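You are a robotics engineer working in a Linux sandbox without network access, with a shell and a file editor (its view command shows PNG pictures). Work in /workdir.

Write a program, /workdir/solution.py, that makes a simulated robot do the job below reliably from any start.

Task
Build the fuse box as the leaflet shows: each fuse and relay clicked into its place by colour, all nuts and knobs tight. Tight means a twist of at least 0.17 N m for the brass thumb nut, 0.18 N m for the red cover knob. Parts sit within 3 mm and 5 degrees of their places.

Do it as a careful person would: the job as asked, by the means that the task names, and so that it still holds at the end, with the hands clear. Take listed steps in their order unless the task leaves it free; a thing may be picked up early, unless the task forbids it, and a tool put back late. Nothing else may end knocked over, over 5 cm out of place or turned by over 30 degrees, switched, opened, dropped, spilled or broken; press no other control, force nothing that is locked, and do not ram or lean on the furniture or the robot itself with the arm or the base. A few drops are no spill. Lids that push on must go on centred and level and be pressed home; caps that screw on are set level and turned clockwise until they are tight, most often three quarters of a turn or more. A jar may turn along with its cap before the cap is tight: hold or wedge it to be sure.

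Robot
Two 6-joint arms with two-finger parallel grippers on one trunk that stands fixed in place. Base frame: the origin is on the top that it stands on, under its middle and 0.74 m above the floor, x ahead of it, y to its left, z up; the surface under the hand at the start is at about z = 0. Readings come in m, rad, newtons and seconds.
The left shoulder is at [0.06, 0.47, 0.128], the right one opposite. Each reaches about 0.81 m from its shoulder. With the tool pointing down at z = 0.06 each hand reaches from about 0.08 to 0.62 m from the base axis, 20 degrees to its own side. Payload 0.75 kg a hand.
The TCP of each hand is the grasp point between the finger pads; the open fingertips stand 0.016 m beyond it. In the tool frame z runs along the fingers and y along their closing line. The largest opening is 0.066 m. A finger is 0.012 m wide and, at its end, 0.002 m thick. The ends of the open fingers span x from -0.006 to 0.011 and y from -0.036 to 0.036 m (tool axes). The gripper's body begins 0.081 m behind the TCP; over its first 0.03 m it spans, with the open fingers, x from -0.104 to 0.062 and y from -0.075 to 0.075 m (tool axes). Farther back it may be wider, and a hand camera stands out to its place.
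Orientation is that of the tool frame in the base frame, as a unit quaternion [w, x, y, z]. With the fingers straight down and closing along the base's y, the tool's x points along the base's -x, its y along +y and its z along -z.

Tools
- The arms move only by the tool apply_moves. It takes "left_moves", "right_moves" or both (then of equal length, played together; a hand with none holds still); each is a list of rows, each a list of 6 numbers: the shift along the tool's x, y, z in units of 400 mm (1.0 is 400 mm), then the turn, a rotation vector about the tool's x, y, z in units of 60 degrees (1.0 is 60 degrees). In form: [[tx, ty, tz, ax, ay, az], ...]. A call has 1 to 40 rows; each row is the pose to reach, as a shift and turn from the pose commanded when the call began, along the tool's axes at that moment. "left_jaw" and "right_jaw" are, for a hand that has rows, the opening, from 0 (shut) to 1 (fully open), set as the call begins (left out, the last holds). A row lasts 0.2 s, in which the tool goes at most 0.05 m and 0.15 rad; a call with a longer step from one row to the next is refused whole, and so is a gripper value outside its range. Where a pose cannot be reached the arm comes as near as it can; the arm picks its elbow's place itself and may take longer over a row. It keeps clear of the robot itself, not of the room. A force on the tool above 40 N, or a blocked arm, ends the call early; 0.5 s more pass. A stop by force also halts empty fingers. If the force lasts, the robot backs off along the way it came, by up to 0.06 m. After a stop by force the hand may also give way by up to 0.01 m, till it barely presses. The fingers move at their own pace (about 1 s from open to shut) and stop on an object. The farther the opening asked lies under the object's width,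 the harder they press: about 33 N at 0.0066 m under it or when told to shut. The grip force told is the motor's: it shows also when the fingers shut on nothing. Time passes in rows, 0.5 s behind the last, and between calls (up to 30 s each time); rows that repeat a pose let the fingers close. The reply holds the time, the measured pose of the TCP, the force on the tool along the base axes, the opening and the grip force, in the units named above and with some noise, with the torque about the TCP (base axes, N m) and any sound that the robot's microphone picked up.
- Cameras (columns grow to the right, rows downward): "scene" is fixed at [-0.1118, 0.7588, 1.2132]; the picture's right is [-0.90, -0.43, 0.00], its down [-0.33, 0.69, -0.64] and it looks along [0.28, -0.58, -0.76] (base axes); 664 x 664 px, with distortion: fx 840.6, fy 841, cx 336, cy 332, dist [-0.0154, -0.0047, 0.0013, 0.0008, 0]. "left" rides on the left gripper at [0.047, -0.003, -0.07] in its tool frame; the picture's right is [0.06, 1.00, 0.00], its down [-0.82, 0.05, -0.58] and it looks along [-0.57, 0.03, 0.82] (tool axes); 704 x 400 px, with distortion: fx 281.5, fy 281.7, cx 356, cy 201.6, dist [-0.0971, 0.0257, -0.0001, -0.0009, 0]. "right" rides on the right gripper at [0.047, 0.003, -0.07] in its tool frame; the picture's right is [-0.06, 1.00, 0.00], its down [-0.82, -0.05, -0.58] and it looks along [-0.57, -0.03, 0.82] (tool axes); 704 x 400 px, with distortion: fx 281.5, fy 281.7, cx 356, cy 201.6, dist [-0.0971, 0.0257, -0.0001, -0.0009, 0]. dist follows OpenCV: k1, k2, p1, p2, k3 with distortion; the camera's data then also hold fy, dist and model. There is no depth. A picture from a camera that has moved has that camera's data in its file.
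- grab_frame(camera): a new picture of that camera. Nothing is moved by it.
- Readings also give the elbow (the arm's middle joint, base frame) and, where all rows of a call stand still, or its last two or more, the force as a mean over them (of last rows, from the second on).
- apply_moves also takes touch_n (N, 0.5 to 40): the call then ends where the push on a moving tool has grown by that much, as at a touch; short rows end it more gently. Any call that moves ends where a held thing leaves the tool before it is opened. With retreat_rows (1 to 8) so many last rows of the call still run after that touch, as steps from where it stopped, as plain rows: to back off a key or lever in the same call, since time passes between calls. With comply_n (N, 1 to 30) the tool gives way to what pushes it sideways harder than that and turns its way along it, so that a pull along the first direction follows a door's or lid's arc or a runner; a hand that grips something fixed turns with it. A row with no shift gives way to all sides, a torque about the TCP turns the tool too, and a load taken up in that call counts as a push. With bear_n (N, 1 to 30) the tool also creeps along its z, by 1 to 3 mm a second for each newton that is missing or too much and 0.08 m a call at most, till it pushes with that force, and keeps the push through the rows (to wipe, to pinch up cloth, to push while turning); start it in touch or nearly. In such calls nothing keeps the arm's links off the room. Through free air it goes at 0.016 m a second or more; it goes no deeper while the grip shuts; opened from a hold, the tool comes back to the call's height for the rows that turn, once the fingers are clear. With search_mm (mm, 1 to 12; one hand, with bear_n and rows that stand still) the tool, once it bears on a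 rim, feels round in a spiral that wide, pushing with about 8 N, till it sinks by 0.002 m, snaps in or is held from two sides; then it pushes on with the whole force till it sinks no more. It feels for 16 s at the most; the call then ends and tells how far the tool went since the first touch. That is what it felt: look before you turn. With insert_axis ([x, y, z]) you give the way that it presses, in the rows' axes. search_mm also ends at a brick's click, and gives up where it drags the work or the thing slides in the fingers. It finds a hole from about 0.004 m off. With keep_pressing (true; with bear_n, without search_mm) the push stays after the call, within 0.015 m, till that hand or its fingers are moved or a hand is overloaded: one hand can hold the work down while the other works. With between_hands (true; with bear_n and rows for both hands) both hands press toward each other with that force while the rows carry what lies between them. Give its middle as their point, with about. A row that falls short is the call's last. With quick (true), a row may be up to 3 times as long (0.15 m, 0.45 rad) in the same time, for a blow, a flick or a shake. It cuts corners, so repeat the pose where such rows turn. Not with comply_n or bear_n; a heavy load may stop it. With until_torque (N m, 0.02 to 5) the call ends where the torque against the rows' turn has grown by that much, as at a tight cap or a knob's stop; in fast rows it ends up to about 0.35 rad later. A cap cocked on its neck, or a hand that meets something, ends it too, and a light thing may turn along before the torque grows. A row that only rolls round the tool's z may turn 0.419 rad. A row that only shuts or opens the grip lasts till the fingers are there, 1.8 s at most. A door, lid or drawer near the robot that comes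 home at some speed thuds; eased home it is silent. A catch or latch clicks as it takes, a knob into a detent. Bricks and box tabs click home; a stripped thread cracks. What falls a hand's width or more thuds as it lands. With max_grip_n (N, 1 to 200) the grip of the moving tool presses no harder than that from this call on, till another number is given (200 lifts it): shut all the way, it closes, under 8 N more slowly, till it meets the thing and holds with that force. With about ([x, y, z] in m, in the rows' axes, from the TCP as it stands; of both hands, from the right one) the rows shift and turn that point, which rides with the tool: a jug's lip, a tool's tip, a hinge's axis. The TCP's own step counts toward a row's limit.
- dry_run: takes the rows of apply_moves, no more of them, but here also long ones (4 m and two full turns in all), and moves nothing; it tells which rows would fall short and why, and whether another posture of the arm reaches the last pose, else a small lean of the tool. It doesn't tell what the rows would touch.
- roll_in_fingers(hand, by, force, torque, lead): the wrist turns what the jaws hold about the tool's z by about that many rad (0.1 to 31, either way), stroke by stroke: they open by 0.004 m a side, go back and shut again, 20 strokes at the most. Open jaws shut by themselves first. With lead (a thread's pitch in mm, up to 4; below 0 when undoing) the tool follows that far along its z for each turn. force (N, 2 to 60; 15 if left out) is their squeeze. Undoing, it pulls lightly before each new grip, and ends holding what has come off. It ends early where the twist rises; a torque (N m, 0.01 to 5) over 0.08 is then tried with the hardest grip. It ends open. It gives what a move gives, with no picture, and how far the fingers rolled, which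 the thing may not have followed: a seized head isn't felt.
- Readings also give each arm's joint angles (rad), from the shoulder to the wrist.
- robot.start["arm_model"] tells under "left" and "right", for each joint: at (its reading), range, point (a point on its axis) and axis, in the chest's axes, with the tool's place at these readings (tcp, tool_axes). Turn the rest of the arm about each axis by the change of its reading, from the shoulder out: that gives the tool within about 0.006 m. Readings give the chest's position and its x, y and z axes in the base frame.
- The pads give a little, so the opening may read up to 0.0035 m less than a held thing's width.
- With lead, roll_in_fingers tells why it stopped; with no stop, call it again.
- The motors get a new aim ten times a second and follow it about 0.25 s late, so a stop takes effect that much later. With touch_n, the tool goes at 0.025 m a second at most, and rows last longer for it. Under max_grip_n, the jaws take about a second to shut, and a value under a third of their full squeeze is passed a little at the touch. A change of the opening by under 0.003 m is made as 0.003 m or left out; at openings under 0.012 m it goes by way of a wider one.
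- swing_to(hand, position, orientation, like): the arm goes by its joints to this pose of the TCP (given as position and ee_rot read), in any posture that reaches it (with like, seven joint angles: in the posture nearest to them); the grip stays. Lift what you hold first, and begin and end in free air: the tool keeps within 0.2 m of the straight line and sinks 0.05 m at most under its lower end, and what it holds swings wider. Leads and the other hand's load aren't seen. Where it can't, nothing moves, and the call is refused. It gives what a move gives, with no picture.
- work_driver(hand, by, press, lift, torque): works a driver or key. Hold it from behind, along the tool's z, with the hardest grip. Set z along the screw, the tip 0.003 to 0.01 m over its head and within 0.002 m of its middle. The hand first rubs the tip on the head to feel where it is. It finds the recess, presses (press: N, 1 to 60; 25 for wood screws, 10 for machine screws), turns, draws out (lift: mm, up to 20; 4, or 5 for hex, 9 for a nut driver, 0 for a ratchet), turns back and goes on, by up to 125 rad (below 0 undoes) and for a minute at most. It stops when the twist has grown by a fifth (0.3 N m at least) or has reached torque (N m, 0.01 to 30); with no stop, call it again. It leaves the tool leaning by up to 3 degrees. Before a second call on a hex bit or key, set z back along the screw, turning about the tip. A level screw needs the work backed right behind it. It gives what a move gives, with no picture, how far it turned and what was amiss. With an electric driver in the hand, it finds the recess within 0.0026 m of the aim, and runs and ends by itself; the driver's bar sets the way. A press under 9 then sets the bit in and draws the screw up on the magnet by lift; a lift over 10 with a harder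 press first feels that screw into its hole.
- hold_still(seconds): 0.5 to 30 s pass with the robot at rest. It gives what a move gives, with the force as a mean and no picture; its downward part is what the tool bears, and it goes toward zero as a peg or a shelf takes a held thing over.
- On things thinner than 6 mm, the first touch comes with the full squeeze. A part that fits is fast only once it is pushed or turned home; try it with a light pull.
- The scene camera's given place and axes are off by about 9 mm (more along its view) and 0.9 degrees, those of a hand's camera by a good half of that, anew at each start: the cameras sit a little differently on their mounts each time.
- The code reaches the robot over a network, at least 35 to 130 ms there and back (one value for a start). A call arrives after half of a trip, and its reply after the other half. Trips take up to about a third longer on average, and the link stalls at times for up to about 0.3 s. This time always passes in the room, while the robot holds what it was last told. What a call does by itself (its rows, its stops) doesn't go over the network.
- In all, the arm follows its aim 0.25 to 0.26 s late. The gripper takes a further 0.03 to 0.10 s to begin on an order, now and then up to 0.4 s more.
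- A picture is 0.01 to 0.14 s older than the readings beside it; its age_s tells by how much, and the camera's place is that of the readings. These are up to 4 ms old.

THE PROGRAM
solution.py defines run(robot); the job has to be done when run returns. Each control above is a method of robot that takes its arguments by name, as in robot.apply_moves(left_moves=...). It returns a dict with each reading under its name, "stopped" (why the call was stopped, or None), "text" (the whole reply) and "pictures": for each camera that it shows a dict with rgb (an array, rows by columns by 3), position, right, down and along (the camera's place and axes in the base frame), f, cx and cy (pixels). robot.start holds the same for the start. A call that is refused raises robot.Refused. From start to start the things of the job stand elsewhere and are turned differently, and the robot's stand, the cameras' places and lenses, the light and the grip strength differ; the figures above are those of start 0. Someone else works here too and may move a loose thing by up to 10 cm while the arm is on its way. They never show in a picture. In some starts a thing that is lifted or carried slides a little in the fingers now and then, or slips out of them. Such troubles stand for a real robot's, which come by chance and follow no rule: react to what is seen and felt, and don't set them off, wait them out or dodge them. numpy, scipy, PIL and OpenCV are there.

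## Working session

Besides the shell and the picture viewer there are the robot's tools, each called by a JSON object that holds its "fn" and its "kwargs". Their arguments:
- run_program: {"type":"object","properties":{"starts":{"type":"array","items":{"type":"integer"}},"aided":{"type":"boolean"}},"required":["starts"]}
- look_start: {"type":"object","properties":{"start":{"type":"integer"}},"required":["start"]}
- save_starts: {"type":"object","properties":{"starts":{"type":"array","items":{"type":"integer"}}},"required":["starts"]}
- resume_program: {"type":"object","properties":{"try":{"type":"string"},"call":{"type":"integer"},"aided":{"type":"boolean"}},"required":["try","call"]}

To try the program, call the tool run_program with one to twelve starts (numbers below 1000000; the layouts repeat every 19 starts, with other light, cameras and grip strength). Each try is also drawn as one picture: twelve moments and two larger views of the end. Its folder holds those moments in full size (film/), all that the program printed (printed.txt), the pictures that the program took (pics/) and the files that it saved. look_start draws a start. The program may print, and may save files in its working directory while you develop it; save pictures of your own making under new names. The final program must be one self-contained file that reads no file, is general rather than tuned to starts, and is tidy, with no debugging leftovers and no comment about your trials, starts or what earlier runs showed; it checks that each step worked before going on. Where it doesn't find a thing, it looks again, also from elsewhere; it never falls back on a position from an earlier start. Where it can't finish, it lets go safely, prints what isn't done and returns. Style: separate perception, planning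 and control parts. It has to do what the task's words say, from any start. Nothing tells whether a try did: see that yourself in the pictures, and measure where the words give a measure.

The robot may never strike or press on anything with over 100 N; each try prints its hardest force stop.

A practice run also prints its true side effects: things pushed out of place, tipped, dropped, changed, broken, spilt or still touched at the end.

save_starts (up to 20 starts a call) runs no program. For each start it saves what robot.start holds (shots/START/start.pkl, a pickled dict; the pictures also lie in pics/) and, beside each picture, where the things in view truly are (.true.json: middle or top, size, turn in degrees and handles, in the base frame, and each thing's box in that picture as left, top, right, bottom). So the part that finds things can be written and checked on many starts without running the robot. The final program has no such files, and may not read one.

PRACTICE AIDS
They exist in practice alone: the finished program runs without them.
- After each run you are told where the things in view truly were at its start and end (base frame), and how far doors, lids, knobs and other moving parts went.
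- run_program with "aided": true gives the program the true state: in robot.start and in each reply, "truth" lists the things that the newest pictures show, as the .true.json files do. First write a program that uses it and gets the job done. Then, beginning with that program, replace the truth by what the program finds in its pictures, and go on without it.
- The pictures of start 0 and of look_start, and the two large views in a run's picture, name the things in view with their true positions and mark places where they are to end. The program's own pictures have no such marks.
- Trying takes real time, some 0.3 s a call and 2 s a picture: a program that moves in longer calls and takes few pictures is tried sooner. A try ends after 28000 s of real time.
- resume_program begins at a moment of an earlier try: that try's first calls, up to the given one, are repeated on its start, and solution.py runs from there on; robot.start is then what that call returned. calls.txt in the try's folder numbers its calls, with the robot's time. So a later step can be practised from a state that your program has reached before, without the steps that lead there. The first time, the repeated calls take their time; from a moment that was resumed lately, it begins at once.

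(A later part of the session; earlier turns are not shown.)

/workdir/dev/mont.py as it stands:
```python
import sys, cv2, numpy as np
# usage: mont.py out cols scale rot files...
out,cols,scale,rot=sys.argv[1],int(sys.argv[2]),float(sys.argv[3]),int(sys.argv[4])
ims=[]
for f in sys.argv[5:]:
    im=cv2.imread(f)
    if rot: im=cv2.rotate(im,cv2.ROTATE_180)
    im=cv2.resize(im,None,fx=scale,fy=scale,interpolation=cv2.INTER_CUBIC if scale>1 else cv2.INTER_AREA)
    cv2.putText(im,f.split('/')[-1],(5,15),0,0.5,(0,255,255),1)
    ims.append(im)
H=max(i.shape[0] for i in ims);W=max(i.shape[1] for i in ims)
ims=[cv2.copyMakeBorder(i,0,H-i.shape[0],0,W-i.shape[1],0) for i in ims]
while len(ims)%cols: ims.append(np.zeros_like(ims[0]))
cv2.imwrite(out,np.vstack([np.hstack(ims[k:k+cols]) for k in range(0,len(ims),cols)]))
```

```bash
cd /workdir; cp -r src tmp/src_ctx8a; for s in 90 91 92 93 94 95 96 97; do echo "== $s"; grep -a "SETBACK\|CORNERED\|SHORT\|REFUSED\|runaway\|FAILED" runs/021_start$s/log.txt | grep -v "on purpose" | sed 's/  */ /g; s/SETBACK part //' | cut -c1-120 | head -18; done
```

```text
== 90
[129|p54|453s] SHORT row 32 (row 32: the arm would meet the robot's body; short by 0.003 m and 0.122 rad) [ 1.73 -0.46 2
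[130|p55|453s] CORNERED the red fuse is out of reach
[130|p55|453s] 10 (red fuse) the red fuse cannot be got at
[146|p61|503s] SHORT row 32 (row 32: the arm would meet the robot's body; short by 0.003 m and 0.14 rad) [ 1.73 -0.47 2.
[147|p62|503s] CORNERED the red fuse is out of reach
[147|p62|503s] 10 (red fuse) the red fuse cannot be got at
[163|p68|555s] SHORT row 32 (row 32: the arm would meet the robot's body; short by 0.003 m and 0.14 rad) [ 1.72 -0.46 2.
[164|p69|555s] CORNERED the red fuse is out of reach
[164|p69|555s] 10 (red fuse) the red fuse cannot be got at
[168|p70|572s] FAILED part 10 (red fuse) gave up on part 10 (red fuse)
[480|p137|1331s] CORNERED the fingers have no room round it
[503|p145|1392s] CORNERED the fingers have no room round it
[526|p153|1454s] CORNERED the fingers have no room round it
[553|p161|1521s] CORNERED the fingers have no room round it
[577|p169|1583s] CORNERED the fingers have no room round it
[600|p177|1647s] CORNERED the fingers have no room round it
[609|p177|1667s] 4 (brass nut) it does not come to lie well
[632|p186|1728s] CORNERED the fingers have no room round it
== 91
[142|p60|501s] SHORT row 10 (row 10: the arm would meet the robot's body; short by 0.002 m and 0.07 rad) [ 1.5 -0.63 2.6
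[145|p62|508s] CORNERED the red fuse is out of reach
[147|p62|517s] SHORT row 4 (row 4: the arm would meet the robot's body; short by 0.008 m and 0.07 rad) [ 1.58 -0.47 2.65
[147|p62|517s] 10 (red fuse) the arm fell short
[164|p69|561s] CORNERED the red fuse is out of reach
[166|p69|574s] SHORT row 4 (row 4: the arm would meet the robot's body; short by 0.008 m and 0.07 rad) [ 1.58 -0.47 2.65
[166|p69|574s] 10 (red fuse) the arm fell short
[183|p76|614s] CORNERED the red fuse is out of reach
[185|p76|625s] SHORT row 4 (row 4: the arm would meet the robot's body; short by 0.008 m and 0.07 rad) [ 1.58 -0.46 2.65
[185|p76|625s] 10 (red fuse) the arm fell short
[190|p77|633s] FAILED part 10 (red fuse) gave up on part 10 (red fuse)
[246|p93|768s] 11 (yellow fuse) there is no room to turn it upright
[386|p139|1284s] 6 (grey relay) the grey relay is not where it was
[418|p150|1411s] 6 (grey relay) the fingers missed the grey relay
[490|p180|1751s] 6 (grey relay) the fingers missed the grey relay
[495|p181|1760s] FAILED part 6 (grey relay) gave up on part 6 (grey relay)
== 92
== 93
[315|p96|979s] SHORT row 5 (row 5: the arm would meet the robot's body; short by 0.003 m and 0.122 rad) [-0.08 -0.65 2.5
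[516|p187|1939s] 6 (grey relay) the grey relay was not found
[682|p262|2742s] 6 (grey relay) stopped in row 8 (right hand): the held thing left the tool; the commanded pose is now t
[724|p281|2920s] CORNERED the grey relay is out of reach
[724|p281|2920s] 6 (grey relay) the grey relay cannot be got at
[728|p282|2949s] FAILED part 6 (grey relay) gave up on part 6 (grey relay)
[938|p338|3486s] 1 (main fuse) it does not come to lie well
[1127|p393|3983s] 1 (main fuse) it does not come to lie well
[1157|p402|4064s] runaway [-0.11 5.99 -8.14 0.12 9.67 -6.8 ]
[1159|p402|4066s] runaway [ 0.12 4.63 -6.91 -0.35 6.49 1.15]
[1161|p402|4069s] runaway [-0.58 5.37 -6.82 1.68 8.92 2.22]
[1163|p402|4071s] runaway [-0.5 7.12 -8.72 1.27 11.52 -0.07]
== 94
[99|p36|269s] 12 (green fuse) there is no room to turn it upright
[191|p49|440s] 12 (green fuse) it does not go in
[364|p84|886s] runaway [-0.05 5.71 6.59 2.97 -8.97 -2.14]
[366|p84|889s] runaway [-0.24 -1.48 -9.59 -0.65 1.99 0.48]
[394|p88|948s] 18 (cover) the fingers missed the cover
== 95
== 96
[177|p57|475s] SHORT row 11 (row 11: the arm would meet the robot's body; short by 0.003 m and 0.0 rad) [ 1.66 -0.54 2.6
[182|p59|479s] SHORT row 2 (row 2: the arm would meet the robot's body; short by 0.001 m and 0.052 rad) [ 1.67 -0.53 2.6
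[183|p60|479s] CORNERED the orange fuse is out of reach
[185|p60|496s] SHORT row 1 (row 1: the arm would meet the robot's body; short by 0.001 m and 0.087 rad) [ 1.68 -0.54 2.6
[185|p60|496s] 13 (orange fuse) the arm fell short
[202|p66|539s] SHORT row 2 (row 2: the arm would meet the robot's body; short by 0.001 m and 0.087 rad) [ 1.67 -0.53 2.6
[203|p67|539s] CORNERED the orange fuse is out of reach
[205|p67|563s] SHORT row 1 (row 1: the arm would meet the robot's body; short by 0.001 m and 0.087 rad) [ 1.67 -0.53 2.6
[205|p67|563s] 13 (orange fuse) the arm fell short
[218|p71|608s] SHORT row 8 (row 8: the arm would meet the robot's body; short by 0.003 m and 0.0 rad) [ 1.66 -0.55 2.61 
[222|p73|611s] REFUSED swing_to it found no way there; nothing moved
[222|p73|611s] SHORT row 2 (row 2: the arm would meet the robot's body; short by 0.001 m and 0.105 rad) [ 1.68 -0.53 2.6
[223|p74|611s] CORNERED the orange fuse is out of reach
[225|p74|630s] SHORT row 1 (row 1: the arm would meet the robot's body; short by 0.002 m and 0.122 rad) [ 1.68 -0.53 2.6
[225|p74|630s] 13 (orange fuse) the arm fell short
[230|p75|640s] FAILED part 13 (orange fuse) gave up on part 13 (orange fuse)
[315|p94|902s] runaway [ -0.34 -0.6 10.29 0.54 -19.09 -0.63]
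[318|p94|905s] runaway [ 0.28 -5.84 6.98 -1.7 -1.88 0.4 ]
== 97
[280|p78|739s] CORNERED the fingers have no room round it
```

```bash
cd /workdir; grep -ah -A4 "straightened" runs/021_start9*/log.txt | grep -a "straightened\|hold\|slid" | sed 's/  */ /g; s/^[^ ]* //' | cut -c1-110 | head -40; cd dev; python3 mont.py /workdir/tmp/a.png 1 0.6 0 ../runs/021_start93/film.png
```

```text
straightened [ 313.2 -571.5 18. 0. 0. 90.5] 84 [-0.61 -4.23 0.56] [-1.0, -1.9, -2.4] 9.7
slid? [ 0.5 0. -2.1 -0. -8.7 0.1] 52 0.9 0.43
hold [ 0.5 0. -2.1 -0. -8.7 0.1] 52 0.9
straightened [ 303.1 -574.6 18. 0. 0. 89.5] 63 [-0.95 -2.69 0.36] [3.6, -3.8, -0.2] 9.0
hold [-0.3 0. -2.7 -0. -2.5 0.1] 55 0.95
straightened [ 323.1 -344.8 18. 0. 0. -1. ] -59 [ 3.45 -0.67 0.95] [4.3, 0.1, 0.4] 9.3
slid? [ 0.5 -0.1 -2.9 -0. 7.9 0. ] 48 0.82 0.48
hold [ 0.5 -0.1 -2.9 -0. 7.9 0. ] 48 0.82
straightened [ 323.1 -344.8 18. 0. 0. -1. ] -59 [ 3.03 -0.31 1.13] [1.3, 0.7, -0.7] 9.2
hold [ 0.3 -0. 0.2 -0. 2.4 -0. ] 40 0.69
straightened [ 192. -253.6 18. 0. 0. -179.8] -101 [-2.85 0.49 -0.19] [0.5, 2.3, 1.1] 9.7
slid? [ 0.8 -0. -2.3 0. 11.9 -0. ] 47 0.8 0.66
hold [ 1.1 -0. -0.9 0. 1.5 -0. ] 38 0.66
straightened [ 328.5 -243.2 18. 0. 0. 0.2] -61 [ 4.12 -0.51 1.88] [3.1, 0.2, -0.9] 9.4
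slid? [-0. 0. -2. 0. 8.8 -0. ] 54 0.93 0.6
hold [-0. 0. -2. 0. 8.8 -0. ] 54 0.93
straightened [ 327.7 -344.9 18. 0. 0. -0.1] -62 [ 3.44 -0.91 1.77] [2.6, 0.3, 1.9] 9.1
hold [ 0.5 -0. -0.8 -0. -1.5 0.1] 42 0.72
straightened [ 308.8 -573.4 18. 0. 0. 89.9] 73 [-0.75 -2.89 0.13] [2.0, -2.9, 0.1] 10.0
hold [ 0.6 0.1 -1.2 0.1 -1.5 0.1] 56 0.97
straightened [ 327.9 -346.6 18. 0. 0. -0.1] -63 [ 2.28 -0.61 0.61] [1.1, -1.0, -1.5] 10.3
slid? [ 1.1 -0. -2.9 -0. 6.3 0.1] 52 0.9 0.57
hold [ 1.1 -0. -2.9 -0. 6.3 0.1] 52 0.9
straightened [ 308.8 -575. 18. 0. 0. 89.9] 84 [-1.39 -1.56 0.12] [-3.7, 0.6, -2.3] 7.6
slid? [-1.3 -0. -2. 0. -4.8 -0. ] 49 0.84 0.67
hold [-1.3 -0. -2. 0. -4.8 -0. ] 49 0.84
straightened [ 237.2 -328. 18. 0. 0. -90.3] 93 [-0.77 3.17 0.01] [1.6, 3.6, 1.9] 9.0
hold [-0.9 0.1 -1.9 0. -2.8 0. ] 45 0.78
straightened [ 307.9 -275.9 18. 0. 0. 89.5] -64 [-1.26 3.2 0.49] [-2.4, -0.4, -0.8] 8.6
hold [-0.1 -0.1 -0. -0. 2.5 -0. ] 45 0.78
straightened [ 307.9 -275.9 18. 0. 0. 89.5] -64 [-0.97 3.57 0.49] [0.6, 3.1, -0.7] 10.1
hold [-0.5 0.1 0. -0. 3.4 0. ] 46 0.79
```

View /workdir/tmp/a.png

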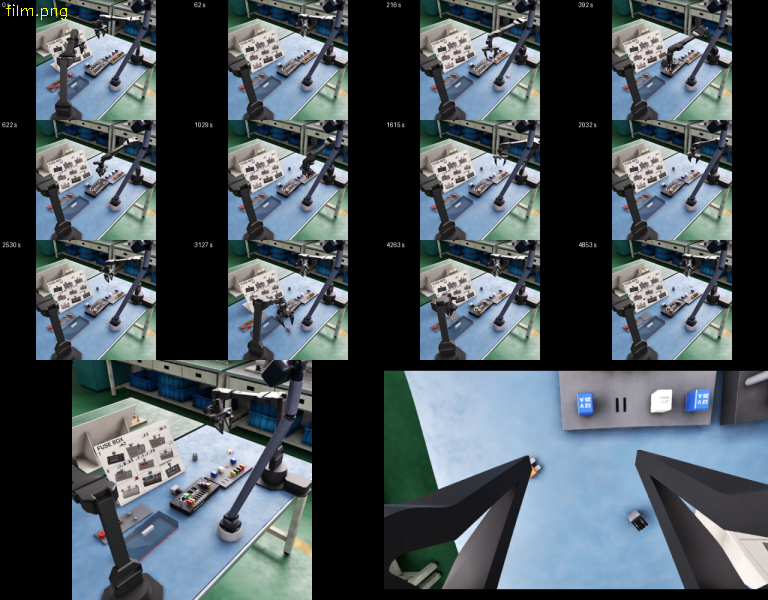

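```bash
cd /workdir; wc -l src/*.py; cat src/e_arm.py src/f_control.py
```

```text
   170 src/a_geometry.py
   161 src/b_kit.py
   358 src/c_vision.py
   373 src/d_models.py
   153 src/e_arm.py
   220 src/f_control.py
   421 src/g_planning.py
   134 src/g_zhands.py
   277 src/h_survey.py
   304 src/i_job.py
  2571 total
# ======================================================================================
# The arm's model
# ======================================================================================


class Chain:
    """An arm's kinematics, and how its true pose departs from what the motors read."""

    ERROR_SPREAD = np.r_[[0.05] * 6, [0.02] * 4, 0.3 * MM, 0.15 * MM, 0.4 * MM, [0.004] * 3]
    LAG_SPREAD = np.array([1.5, 5, 2, 2, 2, 2]) / 1000
    STIFFNESS = np.array([100, 300, 350, 60, 100, 10])  # N m / rad

    def __init__(self, description, chest):
        self.used = [index for index, axis in enumerate(description["axis"]) if np.any(axis)]
        self.rest = np.array(description["at"])[self.used]
        self.limits = np.array(description["range"])[self.used]
        self.usable = self.limits + np.outer([0.1, 0.1, 0.35, 1.7, 0.05, 0.1], [1, -1])
        self.usable[4, 0] = 0.3  # the wrist must not pass through straight
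        self.pivots = carry(chest, np.array(description["point"])[self.used])
        self.axes = unit(np.array(description["axis"])[self.used] @ chest[:3, :3].T)
        tool_axes = Rotation.from_matrix(np.transpose(description["tool_axes"])).as_matrix()
        self.tool = chest @ frame(description["tcp"], tool_axes)
        self.shoulder = self.pivots[1]
        self.sense = np.sign(self.axes[0, 2])  # the left arm's turning joints count backwards
        self.errors = np.zeros(len(self.ERROR_SPREAD))  # joint zeros, flex, tool
        self.extra_lag = np.zeros((2, 6))  # sag and friction, as learnt from small moves

    def forward(self, joints):
        """The tool's pose as it would be read, and its Jacobian."""
        pose, axes, pivots = np.eye(4), [], []
        for axis, pivot, angle in zip(self.axes, self.pivots, joints - self.rest):
            axes.append(pose[:3, :3] @ axis)
            pivots.append(pose[:3, :3] @ pivot + pose[:3, 3])
            rotation = cv2.Rodrigues(axis * angle)[0]
            pose = pose @ frame(pivot - rotation @ pivot, rotation)
        pose = pose @ self.tool
        return pose, np.hstack([np.cross(axes, origin(pose) - pivots), axes]).T

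    def truly(self, joints, errors=None):
        """The tool's true pose, and its Jacobian."""
        errors = self.errors if errors is None else errors
        levers = self.forward(joints)[1][2]
        pose, jacobian = self.forward(joints + errors[:6] + np.r_[0, errors[6:10], 0] * levers)
        return pose @ twist(errors[10:]), jacobian

    def refined(self, joints, read_pose):
        """The coarse joint readings, sharpened by the reading of the tool's pose."""
        pose, jacobian = self.forward(joints)
        weights = np.repeat([5.0, 0.8], 3)
        rows = np.vstack([jacobian * weights[:, None], np.eye(6)])
        misses = np.r_[gap(pose, read_pose) * weights, np.zeros(6)]
        return joints + np.linalg.lstsq(rows, misses, rcond=None)[0]

    def bearing(self, position):
        return np.arctan2(position[1] - self.shoulder[1], position[0] - self.shoulder[0])

    def wound_heading(self, hand):
        """The hand's heading, counted without passing the wrist's end stop."""
        bearing = self.bearing(origin(hand))
        return bearing + wrapped(heading_of(hand) - bearing)

    def swivel(self, start, goal):
        return self.wound_heading(goal) - self.wound_heading(start)

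    def between(self, start, goal, share):
        """A pose on the straight way, turning the way round that the wrist can."""
        swivel = self.swivel(start, goal)
        pose = between(start, frame(origin(goal), (turn(Z, -swivel) @ goal)[:3, :3]), share)
        return frame(origin(pose), (turn(Z, swivel * share) @ pose)[:3, :3])

    def solve(self, goal, joints=None):
        """Joint readings that put the tool truly at the goal, or None."""
        if joints is None:
            bearing = self.bearing(origin(goal))
            roll = bearing - self.wound_heading(goal)
            joints = [self.sense * bearing, 0.1, 1.6, 0, 1.4, self.sense * roll]
        joints = np.array(joints, float)
        for _ in range(30):
            pose, jacobian = self.truly(joints)
            miss = gap(pose, goal)
            if abs(miss).max() < 2e-5:
                return joints
            step = np.linalg.solve(jacobian.T @ jacobian + 1e-6 * np.eye(6), jacobian.T @ miss)
            joints += step * min(1, 0.4 / abs(step).max())
        return None

    def ease(self, goal):
        """How far the joints stay from their ends and the elbow from straight; < 0 out of reach."""
        joints = self.solve(goal)
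        if joints is None:
            return -1.0
        return float(np.minimum(joints - self.usable[:, 0], self.usable[:, 1] - joints).min())

    def lag(self, joints):
        """By how much each joint sags under the arm's weight, and trails from friction."""
        levers = -self.forward(joints)[1][2]
        upper, fore, hand = levers[1] - levers[2], levers[2] - levers[4], levers[4]
        sag = [0, 47 * upper + 36 * fore + 8 * hand - 1, 29 * fore + 7 * hand,
               51 * levers[3], 25 * hand, 0]
        friction = [2.5, 6 + 32 * max(upper, 0), 5.5, 3, 3.5, 2.6]
        return np.array([sag, friction]) / 1000 + self.extra_lag

    def learn(self, asked, made):
        """Adapts the lag to how far the joints went in free air."""
        short = np.clip(asked - made, -0.004, 0.004) * (asked != 0)
        self.extra_lag += 0.15 * np.array([-short, short * np.sign(asked)])
        self.extra_lag = np.clip(self.extra_lag, [[-1], [-0.4]] * self.LAG_SPREAD, self.LAG_SPREAD)

    def strain(self, joints, force):
        """How far beyond their readings the joints must aim for the tool to exert a force."""
        return self.forward(joints)[1][:3].T @ force / self.STIFFNESS


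@dataclass
class Sighting:
    """A level thing on the table, as a hand's camera saw it."""
    chain: Chain
    joints: np.ndarray
    thing: str
    in_tool: np.ndarray
    covariance: np.ndarray


def calibrate(sightings):
    """Sets the chains' errors so that all sightings agree; gives the things' poses."""
    chains = list(dict.fromkeys(sighting.chain for sighting in sightings))
    rough = {s.thing: s.chain.truly(s.joints)[0] @ s.in_tool for s in sightings}
    whiteners = [np.linalg.inv(np.linalg.cholesky(s.covariance)) for s in sightings]

    def unpack(values):
        errors, places = np.split(values, [len(chains) * len(Chain.ERROR_SPREAD)])
        return (dict(zip(chains, errors.reshape(len(chains), -1))),
                {thing: level(x, y, 0, yaw) for thing, (x, y, yaw) in zip(rough, places.reshape(-1, 3))})

    def misses(values):
        errors, poses = unpack(values)
        rows = [error / Chain.ERROR_SPREAD for error in errors.values()]
        for s, whitener in zip(sightings, whiteners):
            seen = s.chain.truly(s.joints, errors[s.chain])[0] @ s.in_tool
            rows.append(whitener @ untwist(inverse(seen) @ poses[s.thing]))
        return np.concatenate(rows)

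    start = np.concatenate([chain.errors for chain in chains]
                           + [[*origin(pose)[:2], yaw_of(pose)] for pose in rough.values()])
    result = least_squares(misses, start, x_scale="jac", max_nfev=4)
    result = least_squares(misses, result.x, x_scale="jac", loss="soft_l1", f_scale=2, max_nfev=4)
    errors, poses = unpack(result.x)
    for chain, error in errors.items():
        chain.errors = error
    calibrate.last = result.fun  #DEV
    return poses


# ======================================================================================
# Control
# ======================================================================================

ROW_UNITS = np.repeat([0.4, 60 * DEG], 3)
ROW_LIMITS = 0.049, 0.147
ROW_TIME = 0.2
ROWS_PER_CALL = 40
FULL_SQUEEZE, LIGHT_SQUEEZE, SLACK_SQUEEZE = 200, 15, 9  # N


class Setback(Exception):
    """A step did not go as planned."""


class OutOfReach(Setback):
    """The hand cannot get to where it is needed."""


def reading_of(reply, side):
    w, x, y, z = reply[side + "_ee_rot"]
    return frame(reply[side + "_position"], Rotation.from_quat([x, y, z, w]).as_matrix())


def steps_for(start, goal, length, angle):
    difference = gap(start, goal)
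    return max(np.linalg.norm(difference[:3]) / length, np.linalg.norm(difference[3:]) / angle)


class Arm:
    """Moves one arm in true coordinates and takes pictures with its camera."""

    def __init__(self, robot, side):
        start = robot.start
        chest = frame(start["chest position"], np.transpose(start["chest axes"]))
        self.robot, self.side = robot, side
        self.chain = Chain(start["arm_model"][side], chest)
        self.clicks = 0
        self.read(start)
        self.commanded = self.reading
        self.mount = inverse(self.reading) @ View(start["pictures"][side]).pose

    def read(self, reply):
        self.reply = reply  #DEV
        self.reading = reading_of(reply, self.side)
        angles = np.array(reply[self.side + "_joint angles"])[self.chain.used]
        self.joints = self.chain.refined(angles, self.reading)
        self.opening = reply[self.side + "_width"]
        self.clicks += any(sound in str(reply.get("heard")) for sound in ("snap", "click"))

    @property
    def pose(self):
        return self.chain.truly(self.joints)[0]

    @property
    def rolled(self):
        return self.chain.sense * self.joints[5]

    def look(self):
        view = View(self.robot.grab_frame(camera=self.side)["pictures"][self.side])
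        view.joints, view.opening = self.joints, self.opening
        self.orient(view)
        keep(self, view)  #DEV
        return view

    def orient(self, view):
        """Sets a picture's pose by the present calibration."""
        view.hand = self.chain.truly(view.joints)[0]
        view.pose = view.hand @ self.mount
        hide_fingers(view)

    def swing(self, joints):
        """Goes to these joint readings through free air; the commanded pose is known after it."""
        aim = self.chain.forward(joints - self.chain.lag(joints)[0])[0]
        x, y, z, w = Rotation.from_matrix(aim[:3, :3]).as_quat().tolist()
        posture = np.zeros(7)
        posture[self.chain.used] = joints
        self.read(self.robot.swing_to(hand=self.side, position=origin(aim).tolist(),
                                      orientation=[w, x, y, z], like=posture.tolist()))
        self.commanded = aim

    def steady(self):
        """Commands the pose where the arm rests; stops and long series of calls blur it."""
        with suppress(self.robot.Refused):
            self.swing(self.joints)

    def play(self, rows, opening=None, **options):
        """One call with shifts and turns from the commanded pose; gives why it stopped, if it did."""
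        options[self.side + "_moves"] = (np.array(rows) / ROW_UNITS).tolist()
        if opening is not None:
            options[self.side + "_jaw"] = float(np.clip(opening / WIDEST, 0, 1))
        reply = self.robot.apply_moves(**options)
        self.read(reply)
        self.commanded = self.commanded @ twist(rows[-1])
        fell_short = "out of reach" in reply["text"]
        if reply["stopped"] or fell_short:
            self.commanded = self.reading
            self.steady()
        if fell_short:
            note('   SHORT', reply['text'].split('arm can:')[1][:110].split('\n')[0], self.joints)  #DEV
            raise OutOfReach("the arm fell short")
        return reply["stopped"]

    def send(self, aims, opening=None):
        rows = [self.commanded]
        for aim in aims:
            start, count = rows[-1], int(steps_for(rows[-1], aim, *ROW_LIMITS)) + 1
            rows += [between(start, aim, (index + 1) / count) for index in range(count)]
        for first in range(1, len(rows), ROWS_PER_CALL):
            stop = self.play([untwist(inverse(self.commanded) @ row)
                              for row in rows[first:first + ROWS_PER_CALL]], opening)
            if stop:
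                raise Setback(stop)

    def track(self, goals, speed):
        """Joint readings along straight lines through the goals, easing off at the end."""
        poses = [self.pose]
        for goal in goals:
            start = poses[-1]
            count = int(max(steps_for(start, goal, speed * ROW_TIME, 0.13),
                            abs(self.chain.swivel(start, goal)) / 0.13) + 0.999)
            poses += [self.chain.between(start, goal, (index + 1) / count) for index in range(count)]
        poses = poses[:-1] or poses
        poses += [between(poses[-1], goals[-1], share) for share in (0.6, 0.9, 1)]
        path = [self.joints]
        for pose in poses[1:]:
            path.append(self.chain.solve(pose, path[-1]))
            if path[-1] is None:
                raise OutOfReach("it is out of the arm's reach")
        return path

    def move(self, *goals, speed=0.18, opening=None, push=0.0):
        """Follows straight lines, aiming ahead of sag and friction; ends pushing down so hard."""
        path, aims, sense = self.track(goals, speed), [], np.zeros(6)
        for index, joints in enumerate(path[1:]):
            sag, friction = self.chain.lag(joints)
            sense = np.clip(sense + (joints - path[index]) / 0.0008, -1, 1)
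            aims.append(joints - sag + friction * sense)
        if push:
            strain = self.chain.strain(joints, -push * Z)
            strain += friction * np.clip(strain / 0.002, -1, 1)
            aims += [joints - sag + strain * share for share in (0.5, 0.7, 0.85, 1, 1)]
        else:
            aims += [aims[-1], aims[-1], joints - sag]
        self.send([self.chain.forward(aim)[0] for aim in aims], opening)
        moved(self, path, sense, goals[-1], push)  #DEV

    def nudge(self, change):
        """Turns some joints a little while friction holds the others."""
        sag, friction = self.chain.lag(self.joints)
        before = self.joints  #DEV
        rest = self.joints + change - sag
        aims = [rest + friction * np.sign(change)] * 3 + [rest]
        self.send([self.chain.forward(aim)[0] for aim in aims])
        nudged(self, before, change)  #DEV

    def slopes(self, point):
        """How a point that rides with the tool moves and swivels with each joint."""
        pose, jacobian = self.chain.truly(self.joints)
        return np.vstack([jacobian[:3] + np.cross(jacobian[3:].T, pose[:3, :3] @ point).T, jacobian[5]])

    def settle(self, goal, point, within, height_within=0.8 * MM):
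        """Brings a point that rides with the tool exactly to where it is at the goal."""
        self.steady()
        if steps_for(self.pose, goal, 5 * MM, 1.3 * DEG) > 1:
            self.move(goal, speed=0.05)
        for _ in range(8):
            miss = np.r_[carry(goal, point) - carry(self.pose, point), gap(self.pose, goal)[5]]
            slopes = self.slopes(point)
            used = [0 if abs(unit(slopes[:3, 0]) @ miss[:3]) > 1.3 * MM else 3, 1, 4, 5]
            wanted = np.linalg.solve(slopes[:, used], miss)
            levers = np.r_[np.linalg.norm(slopes[:3, used[:3]], axis=0), 0.07]
            needed = abs(wanted) * levers > [within, height_within, within, within]
            if not needed.any():
                break
            change, before = np.zeros(6), self.joints
            change[used] = wanted * needed
            self.nudge(change)
            if abs(self.joints - before)[2] > 0.006:  # the elbow was to stay
                note('    runaway', (self.joints - before) * 1000)  #DEV
                self.steady()
            else:
                self.chain.learn(change, self.joints - before)
        note('    settled', _, (carry(self.pose, point) - carry(goal, point)) * 1000, self.chain.extra_lag.ravel() * 1000)  #DEV

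    def lower(self, point, by):
        """Lowers a riding point by the shoulder alone; gives how far it sank."""
        before = carry(self.pose, point)[2]
        self.nudge(-np.eye(6)[1] * by / self.slopes(point)[2, 1])
        return before - carry(self.pose, point)[2]

    def dip(self, goal, point, below, within, above=3.5 * MM):
        """Lowers a riding point exactly through its place at the goal."""
        slope = self.slopes(point)[:3, 1]
        self.settle(frame(slope / slope[2] * above) @ goal, point, within, 0.4 * above)
        self.lower(point, (carry(self.pose, point) - carry(goal, point))[2] + below)

    def sink(self, point, height):
        """Lowers a riding point in gentle steps; tells whether it got down to the height."""
        for _ in range(5):
            if carry(self.pose, point)[2] < height or self.lower(point, 3.5 * MM) < MM:
                break
        return carry(self.pose, point)[2] < height

    def roll(self, angle, speed, **options):
        """Turns the wrist alone; gives how far it went and whether a twist stopped it."""
        count, before = min(int(abs(angle) / speed / ROW_TIME) + 1, ROWS_PER_CALL), self.rolled
        stop = self.play([np.eye(6)[5] * angle * (index + 1) / count for index in range(count)], **options)
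        return self.rolled - before, "torque" in str(stop)

    def open_to(self, opening):
        self.send([self.commanded] * 2, opening)

    def shut(self, squeeze=FULL_SQUEEZE):
        self.play(np.zeros((2, 6)), 0, max_grip_n=squeeze)

    def holds(self, kind):
        return abs(self.opening + MM - kind.size[:2]).min() < 3.5 * MM
```

```bash
cd /workdir; cat src/g_planning.py
```

```text
# ======================================================================================
# Planning
# ======================================================================================

LEANS = -np.arange(0, 41, 4) * DEG
STEEPEST = 52 * DEG  # lean of a hand that lays a part down
WELL_BENT = 0.95  # rad; a straighter elbow makes the arm less exact


@dataclass(eq=False)
class Part:
    kind: Kind
    pose: np.ndarray  # where it last lay
    seat: np.ndarray = None  # its pose in the box's frame, once it is there
    astray: bool = False  # it has to be searched for
    missed: bool = False  # the fingers have just shut beside it
    passed: bool = False  # one arm has laid it down for the other
    fast: bool = False  # it has clicked in or is tight


@dataclass
class Bench:
    """What is known of the work place."""
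    fixtures: dict = field(default_factory=dict)
    parts: list = field(default_factory=list)

    @property
    def box(self):
        return self.fixtures["box"]

    def pose_of(self, part):
        return part.pose if part.seat is None else self.box @ part.seat

    def loose(self, kind):
        return [part for part in self.parts if part.kind is kind and part.seat is None]

    def floor_at(self, point):
        """The height of the table or of the large thing under a point."""
        bodies = [FIXTURES[name][0].moved(levelled(pose, 0)) for name, pose in self.fixtures.items()]
        bodies += [Solid(levelled(cover.pose, 0), LID_SIZE) for cover in self.loose(COVER)]
        return max((body.size[2] for body in bodies if body.distance([np.r_[point[:2], MM]]) < 0),
                   default=0.0)

    def solids(self, without=None):
        fixed = [solid.moved(pose) for name, pose in self.fixtures.items() for solid in FIXTURES[name]]
        return TRUNK + PEDESTALS + fixed + [solid for part in self.parts if part is not without
                                            for solid in solids_of(part.kind, self.pose_of(part))]


def plausibility(kind, pose, solids):
    """1 for a part that rests flat on something; less if it leans, floats or is sunk in."""
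    gaps = [min(points[:, 2].min(), clearance(points, solids))
            for points in map(Solid.points, solids_of(kind, pose))]
    slant = abs(wrapped(tilt_of(pose), np.pi / 2)) if kind.round else np.arccos(min(1, abs(pose[2, :3]).max()))
    return ((1 - 0.6 * ramp(max(min(gaps), -gaps[0]), 2.5 * MM, 12 * MM))
            * (1 - 0.25 * ramp(-min(gaps), 3 * MM, 6 * MM)) * (1 - 0.15 * ramp(slant, 2 * DEG, 6 * DEG)))


def leeway(arm, points):
    """How far points that ride with a hand stay from the robot itself and from the leaflet."""
    from_foot = np.linalg.norm(points - arm.chain.shoulder * [1, 1, 0], axis=1).min() - FOOT_ZONE
    return min(from_foot, clearance(points, TRUNK + [LEAFLET_ZONE]) - 10 * MM)


def reaches(arm, hand, ease=0.0, opening=WIDEST / 2, room=0.0):
    return leeway(arm, carry(hand, gripper_points(opening))) > room and arm.chain.ease(hand) > ease


def skyline(points, solids, margin):
    """The height of whatever stands under each point or within a margin of it."""
    tops = np.zeros(len(points))
    for solid in solids:
        heights = solid.points()[:, 2]
        near = solid.distance(points * [1, 1, 0] + heights.mean() * Z) < margin
        tops[near] = np.maximum(tops[near], heights.max())
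    return tops


def raised(arm, poses, load, solids, margin=10 * MM):
    """Every other pose of a way, lifted so that the points riding with the tool pass over everything."""
    sweep = np.vstack([carry(pose, load) for pose in poses])
    tops = skyline(sweep, [solid for solid in solids if solid is not POLE], margin)
    if apart(poses[0], poses[-1]) > 0.08:
        tops = np.maximum(tops, COVER.height)
    rises = (tops + margin - sweep[:, 2]).reshape(len(poses), -1).max(1)
    lowest = np.array([pose[2, 3] for pose in poses])
    heights = np.maximum(lowest, maximum_filter1d(lowest + rises, 5))
    heights = np.minimum(np.maximum.accumulate(heights), np.maximum.accumulate(heights[::-1])[::-1])
    waypoints = []
    for pose, rise in list(zip(poses, heights - lowest))[::2]:
        while rise > 0 and arm.chain.ease(shift(z=rise) @ pose) < -0.03:
            rise = max(0, rise - 5 * MM)
        waypoints.append(shift(z=rise) @ pose)
    return waypoints


def route(arm, goal, load, solids):
    """Waypoints up, across and down: straight if it can be, else arched round the robot."""
    chain, last = arm.chain, arm.chain.solve(goal)
    if last is None:
        raise OutOfReach("it is out of the arm's reach")
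    shares = np.linspace(0, 1, 2 * int(max(steps_for(arm.pose, goal, 0.032, 0.12),
                                           abs(chain.swivel(arm.pose, goal)) / 0.2)) + 3)
    straight = [chain.between(arm.pose, goal, share) for share in shares]
    arched = [chain.truly(arm.joints + (last - arm.joints) * share)[0] for share in shares]
    choices = []
    for bulge, blend in product(np.arange(0, 0.11, 0.02), (0, 0.5, 1)):
        way = raised(arm, [shift(x=bulge * min(1, 4 * share, 4 - 4 * share)) @ between(first, second, blend)
                           for share, first, second in zip(shares, straight, arched)], load, solids)
        lack = -min((min(leeway(arm, carry(pose, load)), 0.1 * (chain.ease(pose) + 0.03))
                     for pose in way[1:-1]), default=0)
        choices.append((max(lack, 0) + 0.1 * bulge + blend * MM, way + [goal]))
        if min(cost for cost, _ in choices) <= 0.1 * bulge + blend * MM:
            break
    return min(choices, key=lambda choice: choice[0])[1]


def viewpoint(arm, point, heading, distance, lean=0.0):
    """A pose within reach from which the camera sees the point between the fingertips."""
    sight = origin(arm.mount) + unit(FINGERTIP - origin(arm.mount)) * distance
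    outwards = wrapped(arm.chain.bearing(point) - heading)
    options = (0, 0), (0, 10), (0, 20), (0.25, 0), (0.5, 20), (1, 20), (1, 35), (1, 50)
    for swivel, (share, raised) in product((0, 1, -1, 2, -2), options):
        hand = hand_pose((0, 0, 0), heading + swivel + share * outwards, lean - raised * DEG)
        hand = frame(point - carry(hand, sight)) @ hand
        if reaches(arm, hand, opening=WIDEST):
            return hand
    raise Setback("it is too far away to be seen")


def tip_for(kind):
    return ROLL_TIP if kind.shape == "nut" else FINGERTIP


def grip_on(kind, pose, heading, lean=0.0):
    """The hand's pose with its fingertips on a part."""
    hand = hand_pose((0, 0, 0), heading, lean)
    if not kind.round:
        hand = frame(axes=(pose @ inverse(levelled(pose)) @ hand)[:3, :3])
    tips = carry(pose, (kind.height - kind.grip_depth) * Z)
    low_corner = min(-lean / (12 * DEG), 1) * 3 * MM * X * (kind is WASHER)
    return frame(tips - carry(hand, tip_for(kind) + low_corner)) @ hand


def grips_on(arm, kind, pose, heading, lean, ease=0.0):
    """The grips from which the arm can lift a part; only a round one may change its heading much."""
    headings = heading + np.arange(0, 360, 15) * DEG if kind.round else [yaw_of(alike(pose, heading))]
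    lift = shift(z=POST_SIZE[2] + 15 * MM - pose[2, 3])
    grips = (grip_on(kind, pose, way, lean) for way in headings)
    return (grip for grip in grips if reaches(arm, grip, ease) and reaches(arm, lift @ grip))


def bend_to_take(arm, part, heading, lean=0.0):
    """How far the elbow is bent when the arm takes a part so; 0 if it cannot."""
    grip = next(grips_on(arm, part.kind, part.pose, heading, lean, 0.05), None)
    return 0.0 if grip is None else arm.chain.solve(grip)[2]


def nearest_first(arms, part):
    """The arms by their distance from a part; fuses and relays are rather the right arm's."""
    point = origin(part.pose) - 0.08 * Y * (part.kind.shape == "block")
    return sorted(arms, key=lambda arm: np.linalg.norm(point - arm.chain.shoulder))


def easiest_take(arms, part):
    """Arm, heading and lean for taking a part wherever it lies, as upright as can be."""
    swivels = [0] if part.kind.round else [0, np.pi]
    for least, lean, arm, swivel in product((WELL_BENT, 0), LEANS, nearest_first(arms, part), swivels):
        heading = arm.chain.bearing(origin(part.pose)) + swivel
        if bend_to_take(arm, part, heading, lean) > least:
            return arm, heading, lean
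    raise OutOfReach(f"the {part.kind.name} is out of reach")


def room_for(grip, opening, solids):
    return clearance(carry(shift(z=2 * MM) @ grip, gripper_points(opening)), solids)


def roomiest_grip(arm, part, heading, lean, solids):
    """The grip on a part that leaves the fingers most room, and the opening to come with."""
    choices = []
    for grip, play in product(grips_on(arm, part.kind, part.pose, heading, lean), mm(10, 7, 4.5)):
        opening = part.kind.size[1] + play
        room = min(room_for(grip, opening, solids), 2 * MM) + play / 5
        choices.append((room / MM - 0.3 * abs(wrapped(heading_of(grip) - heading)), grip, opening))
    if not choices:
        raise OutOfReach(f"the {part.kind.name} is out of reach")
    return max(choices, key=lambda choice: choice[0])[1:]


@dataclass
class Way:
    """Which arm mounts a part, how it leans, and the part's pose in the box's frame."""
    arm: Arm
    lean: float
    seat: np.ndarray
    direct: bool  # the arm can take the part so from where it lies


def best_way(arms, step, part, box):
    """The way with least lean and stretch, and without a change of hands if it can be."""
    choices = []
    handy = step.kind.shape not in ("block", "cover") and not part.passed  # worth passing on
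    for arm, (rank, facing) in product(arms, enumerate(step.facings)):
        seat = level(*step.seat, facing * DEG)
        heading, mounted = yaw_of(box @ seat), Part(step.kind, box @ seat)
        stretch = np.linalg.norm(origin(mounted.pose) - arm.chain.shoulder)
        wound = abs(wrapped(heading - arm.chain.bearing(origin(mounted.pose))))
        for lean in LEANS[:1] if step.kind.round else LEANS:
            grip = grip_on(step.kind, mounted.pose, heading, lean)
            mounting = reaches(arm, grip, 0.05) and bend_to_take(arm, mounted, heading, lean)
            if not mounting:
                continue
            taking = bend_to_take(arm, part, heading, lean)
            direct = taking > (WELL_BENT if handy else 0)
            straightness = max(0, WELL_BENT - min(mounting, taking if direct else mounting))
            cost = (10 * (stretch - lean + straightness) + 0.2 * rank + (wound > 2.4)
                    + (0 if direct else 1 if handy else 100))
            choices.append((cost, Way(arm, lean, seat, direct)))
            if direct and not straightness:
                break
    if not choices:
        raise Setback("neither arm reaches its place")
    return min(choices, key=lambda choice: choice[0])[1]


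def stands(part):
    """Whether a part is upright enough to be taken and mounted as it is."""
    return part.kind is COVER or is_upright(part.pose, (6 if part.kind.round else 20) * DEG)


def slant_of(hold):
    """The hand's lean at which a held part is upright."""
    return wrapped(-np.pi - np.arctan2(hold[0, 2], hold[2, 2]))


def righting(kind, slant):
    """For a part held at a slant: the quarter turns from upright at which it can be laid down,
    the hand's lean that lays it flat, and a lesser one from which it still tips that way."""
    slacks = (25, 10, 25) if kind.shape == "nut" else (0, 25, 25) if kind.shape == "block" else (25, 25, 25)
    for quarters, slack in enumerate(np.array(slacks) * DEG):
        lean = slant - np.sign(slant) * quarters * np.pi / 2
        if abs(lean) - slack < STEEPEST:
            return quarters, lean, np.sign(lean) * max(min(abs(lean), 15 * DEG), abs(lean) - slack)


def side_grips(part):
    """Grips across a part that lies any way up, each with the part's width there."""
    kind, pose = part.kind, part.pose
    if not kind.round:
        ways = [(side * pose[:3, axis], kind.size[axis]) for axis in (1, 0) for side in (1, -1)]
    else:
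        across = unit(np.cross(Z, pose[:3, 2] + 1e-6))
        ways = [(turn(pose[:3, 2], angle * DEG)[:3, :3] @ across, kind.size[1]) for angle in range(0, 360, 30)]
    floor = solids_of(kind, pose)[0].points()[:, 2].min()
    for (way, width), lean, depth in product(ways, np.arange(-40, 41, 10) * DEG, mm(6, 2.5)):
        if abs(way[2]) < 0.72:
            down = unit(way * way[2] - Z)
            hand = frame(axes=np.column_stack([np.cross(way, down), way, down])) @ turn(Y, lean)
            pinch = carry(pose, max(kind.height - depth, kind.height / 2) * Z)
            hand = frame(pinch - carry(hand, PINCH)) @ hand
            yield shift(z=max(0, floor + MM - carry(hand, FINGER_END)[:, 2].min())) @ hand, width


def righting_grip(arms, part, solids):
    """Arm, grip and opening for taking a fallen part so that it can be laid down more upright."""
    choices = []
    solids = solids + solids_of(part.kind, part.pose)[1:]
    for (grip, width), play in product(side_grips(part), mm(10, 5)):
        points = carry(shift(z=MM) @ grip, gripper_points(width + play))
        room = min(clearance(points, solids), points[30:, 2].min() - 4 * MM, 2 * MM) + play / 5
        slant = np.arccos(np.clip(-grip[:3, 2] @ part.pose[:3, 2], -1, 1))
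        quarters, _, lean = righting(part.kind, slant)
        effort = slant if turns_in_fingers(part.kind, slant, width) else 4 * quarters + lean ** 2
        choices.append((effort + tilt_of(grip) ** 2 + (width != part.kind.size[1]) - room / MM, grip, width + play))
    for _, grip, opening in sorted(choices, key=lambda choice: choice[0]):
        for arm in nearest_first(arms, part):
            if works_at(arm, grip, opening):
                return arm, grip, opening
    raise OutOfReach(f"the {part.kind.name} is out of reach")


def works_at(arm, hand, opening):
    return (reaches(arm, hand, 0.05, opening, 6 * MM) and reaches(arm, shift(z=0.09 - hand[2, 3]) @ hand)
            and arm.chain.solve(hand)[2] > 0.7 * WELL_BENT)


def has_room(arm, hand, opening, solids):
    body = gripper_points(opening)
    points = carry(hand, body)
    return (clearance(points, solids) > MM and clearance(points[body[:, 2] < -0.02], solids) > 7 * MM
            and works_at(arm, hand, opening))


def way_out(arms, part, solids):
    """The arm, and its first and last pose, for drawing a part by its top to where it has more room."""
    body = solids_of(part.kind, part.pose)[0].points()
    top = np.r_[body.mean(0)[:2], body[:, 2].max()]
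    points = points_of(part.kind, part.pose) * [1, 1, 0] + (body[:, 2].min() + 4 * MM) * Z
    walls = [solid for solid in solids if solid.points()[:, 2].max() > points[0, 2]]
    arm = nearest_first(arms, part)[0]

    def merit(way):
        rubbing = min(0, *(clearance(points + share * way, walls) for share in (0.15, 0.3, 0.5, 0.75, 1)))
        room = min(clearance(points + way, walls), leeway(arm, points + way) - 0.04, 0.02)
        stretch = abs(np.linalg.norm(top + way - arm.chain.shoulder) - 0.35)
        return 4 * rubbing + room - 0.1 * (np.linalg.norm(way) + stretch)

    def frees(way):
        with suppress(OutOfReach):
            return room_for(*righting_grip([arm], Part(part.kind, frame(way) @ part.pose), solids)[1:], solids) > MM
        return False

    ways = sorted(np.vstack([length * spokes(24) for length in (0.02, 0.04, 0.07)]), key=merit, reverse=True)
    way = frame(next(filter(frees, ways[:20]), ways[0]))
    hands = [hand_pose((0, 0, 0), heading * DEG, lean * DEG) for lean in (0, 25) for heading in range(0, 360, 30)]
    hands = [frame(top - carry(hand, FINGERTIP)) @ hand for hand in hands]
    for hand in sorted(hands, key=lambda hand: -min(room_for(shift(z=5 * MM) @ hand, 8 * MM, solids), 8 * MM)):
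        if reaches(arm, hand, opening=8 * MM) and reaches(arm, way @ hand, opening=8 * MM):
            return arm, hand, way @ hand
    raise Setback(f"the {part.kind.name} cannot be got at")


def free_spots(arms, solids):
    """Spots on the bare table; first those with most room that suit all these arms."""
    spots = np.array(list(product(np.arange(0.1, 0.41, 0.01), np.arange(-0.64, 0.4, 0.01), [0.003])))
    room = np.min([solid.distance(spots) - min(solid.size[2], 0.1) * 0.7 for solid in solids], 0)
    stretch = np.max([abs(np.linalg.norm((spots - arm.chain.shoulder)[:, :2], axis=1) - 0.35) for arm in arms], 0)
    costs = 0.3 * stretch - np.minimum(room, 0.05) + (stretch > 0.22) + (room < 10 * MM)
    while costs.min() < 0.5:
        spot = spots[costs.argmin()]
        costs[np.linalg.norm(spots - spot, axis=1) < 0.025] = 1
        yield spot * [1, 1, 0]


def turns_in_fingers(kind, slant, width):
    """Whether a part held so can be turned upright without laying it down; a fuse would not stand."""
    return kind in FUSES.values() and abs(slant) < 105 * DEG and width > 2 * kind.size[0]


def straightening(arm, hold, rack, solids):
    """Hand poses that turn a fuse upright in the fingers by pushing its blades against a wall
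    of the rack, and the fuse's pose at the end."""
    slant, pinch, choices = slant_of(hold), carry(inverse(hold), PINCH), []
    tip = np.clip(slant, -55 * DEG, 55 * DEG)
    for quarter in range(4):
        depth, length = np.roll(RACK_SIZE[:2], quarter) / 2
        for along in np.arange(-length + 0.02, length - 0.015, 0.025):
            wall = rack @ turn(Z, quarter * np.pi / 2) @ shift(-depth, along, 7 * MM)
            hands = []
            for share, push in zip((1, 1, 0.75, 0.5, 0.25, 0), mm(-6, 0, 1, 1.5, 1.5, 1.5)):
                fuse = wall @ shift(push) @ turn(Z, np.pi * (slant < 0)) @ turn(Y, -tip * share) @ shift(z=BLADES)
                hand = hand_pose((0, 0, 0), heading_of(fuse), (slant - tip) * share)
                hands.append(frame(carry(fuse, pinch) - carry(hand, PINCH)) @ hand)
            room = clearance([carry(wall, -0.04 * X)], solids)
            choices.append((arm.chain.ease(hands[0]) + 50 * room, hands, fuse))
    for _, hands, fuse in sorted(choices, key=lambda choice: -choice[0]):
        if all(has_room(arm, hand, arm.opening, solids) for hand in hands):
            return hands, fuse
    raise Setback("there is no room to turn it upright")


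def lowered(hand, kind, hold, spot):
    """The hand's pose, shifted so that its part is at a spot and just down on the table."""
    lowest = min(points_of(kind, hand @ hold)[:, 2].min(), carry(hand, FINGER_END)[:, 2].min())
    return frame(spot - np.r_[carry(hand @ hold, kind.middle)[:2], lowest]) @ hand


def resting_place(arm, arms, kind, hold, solids):
    """The hand's pose for laying its part down as upright as can be."""
    quarters, exact, lean = righting(kind, slant_of(hold))
    passed_on = arm is arms[0] if kind.shape == "block" else not quarters and abs(lean) < 25 * DEG
    takers = arms if passed_on else [arm]

    def leads_on(laid, heading):
        if not quarters:
            return all(bend_to_take(taker, laid, heading) for taker in takers)
        with suppress(OutOfReach):
            return -righting_grip(takers, laid, solids)[1][:3, 2] @ laid.pose[:3, 2] > 0.45 - (quarters - 1) * 1.4
        return False

    for spot in free_spots(takers, solids):
        for heading in sorted(np.arange(-150, 181, 30) * DEG, key=abs):
            hand = lowered(hand_pose(spot, heading, lean), kind, hold, spot)
            laid = Part(kind, lowered(hand_pose(spot, heading, exact), kind, hold, spot) @ hold)
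            if has_room(arm, hand, arm.opening + 9 * MM, solids) and leads_on(laid, heading):
                return hand
    raise Setback("there is no room to lay it down")


def next_probe(misses):
    """Where a hole most likely is, from the aim, when it was not at these offsets."""
    spots = np.array(list(product(*[np.arange(-12, 13) * 0.2 * MM] * 2, [0.0])))
    odds = np.exp(-np.linalg.norm(spots * [1, 1.3, 1], axis=1) / (0.7 * MM))
    for miss in misses:
        odds *= 1 - 0.9 * np.exp(-(np.linalg.norm((spots - miss)[:, :2], axis=1) / (0.8 * MM)) ** 4)
    return spots[odds.argmax()]


def hang_ups(step):
    """Poses, from its seat, of a part that is caught on the tip of a stud or post."""
    poses = [shift(z=step.entry), shift(z=step.entry / 2)]
    if step.kind.span:
        holes = shift(z=LID_SIZE[2] if step.kind is COVER else STRAP_FOOT)
        poses += [poses[1] @ holes @ turn(Y, side * step.entry / 2 / step.kind.span) @ inverse(holes)
                  for side in (-1, 1)]
    return poses


def stroke_range(arm):
    """Between which angles the wrist can roll from where it is, clear of the trunk."""
    points, ends = gripper_points(WIDEST), []
    for sense, limit in zip((-1, 1), arm.chain.limits[5]):
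        by = 0.0
        while sense * (limit - arm.rolled - by) > 0.2 and clearance(
                carry(arm.pose @ turn(Z, by + 0.1 * sense), points), TRUNK) > 10 * MM:
            by += 0.1 * sense
        ends.append(by)
    return ends
```

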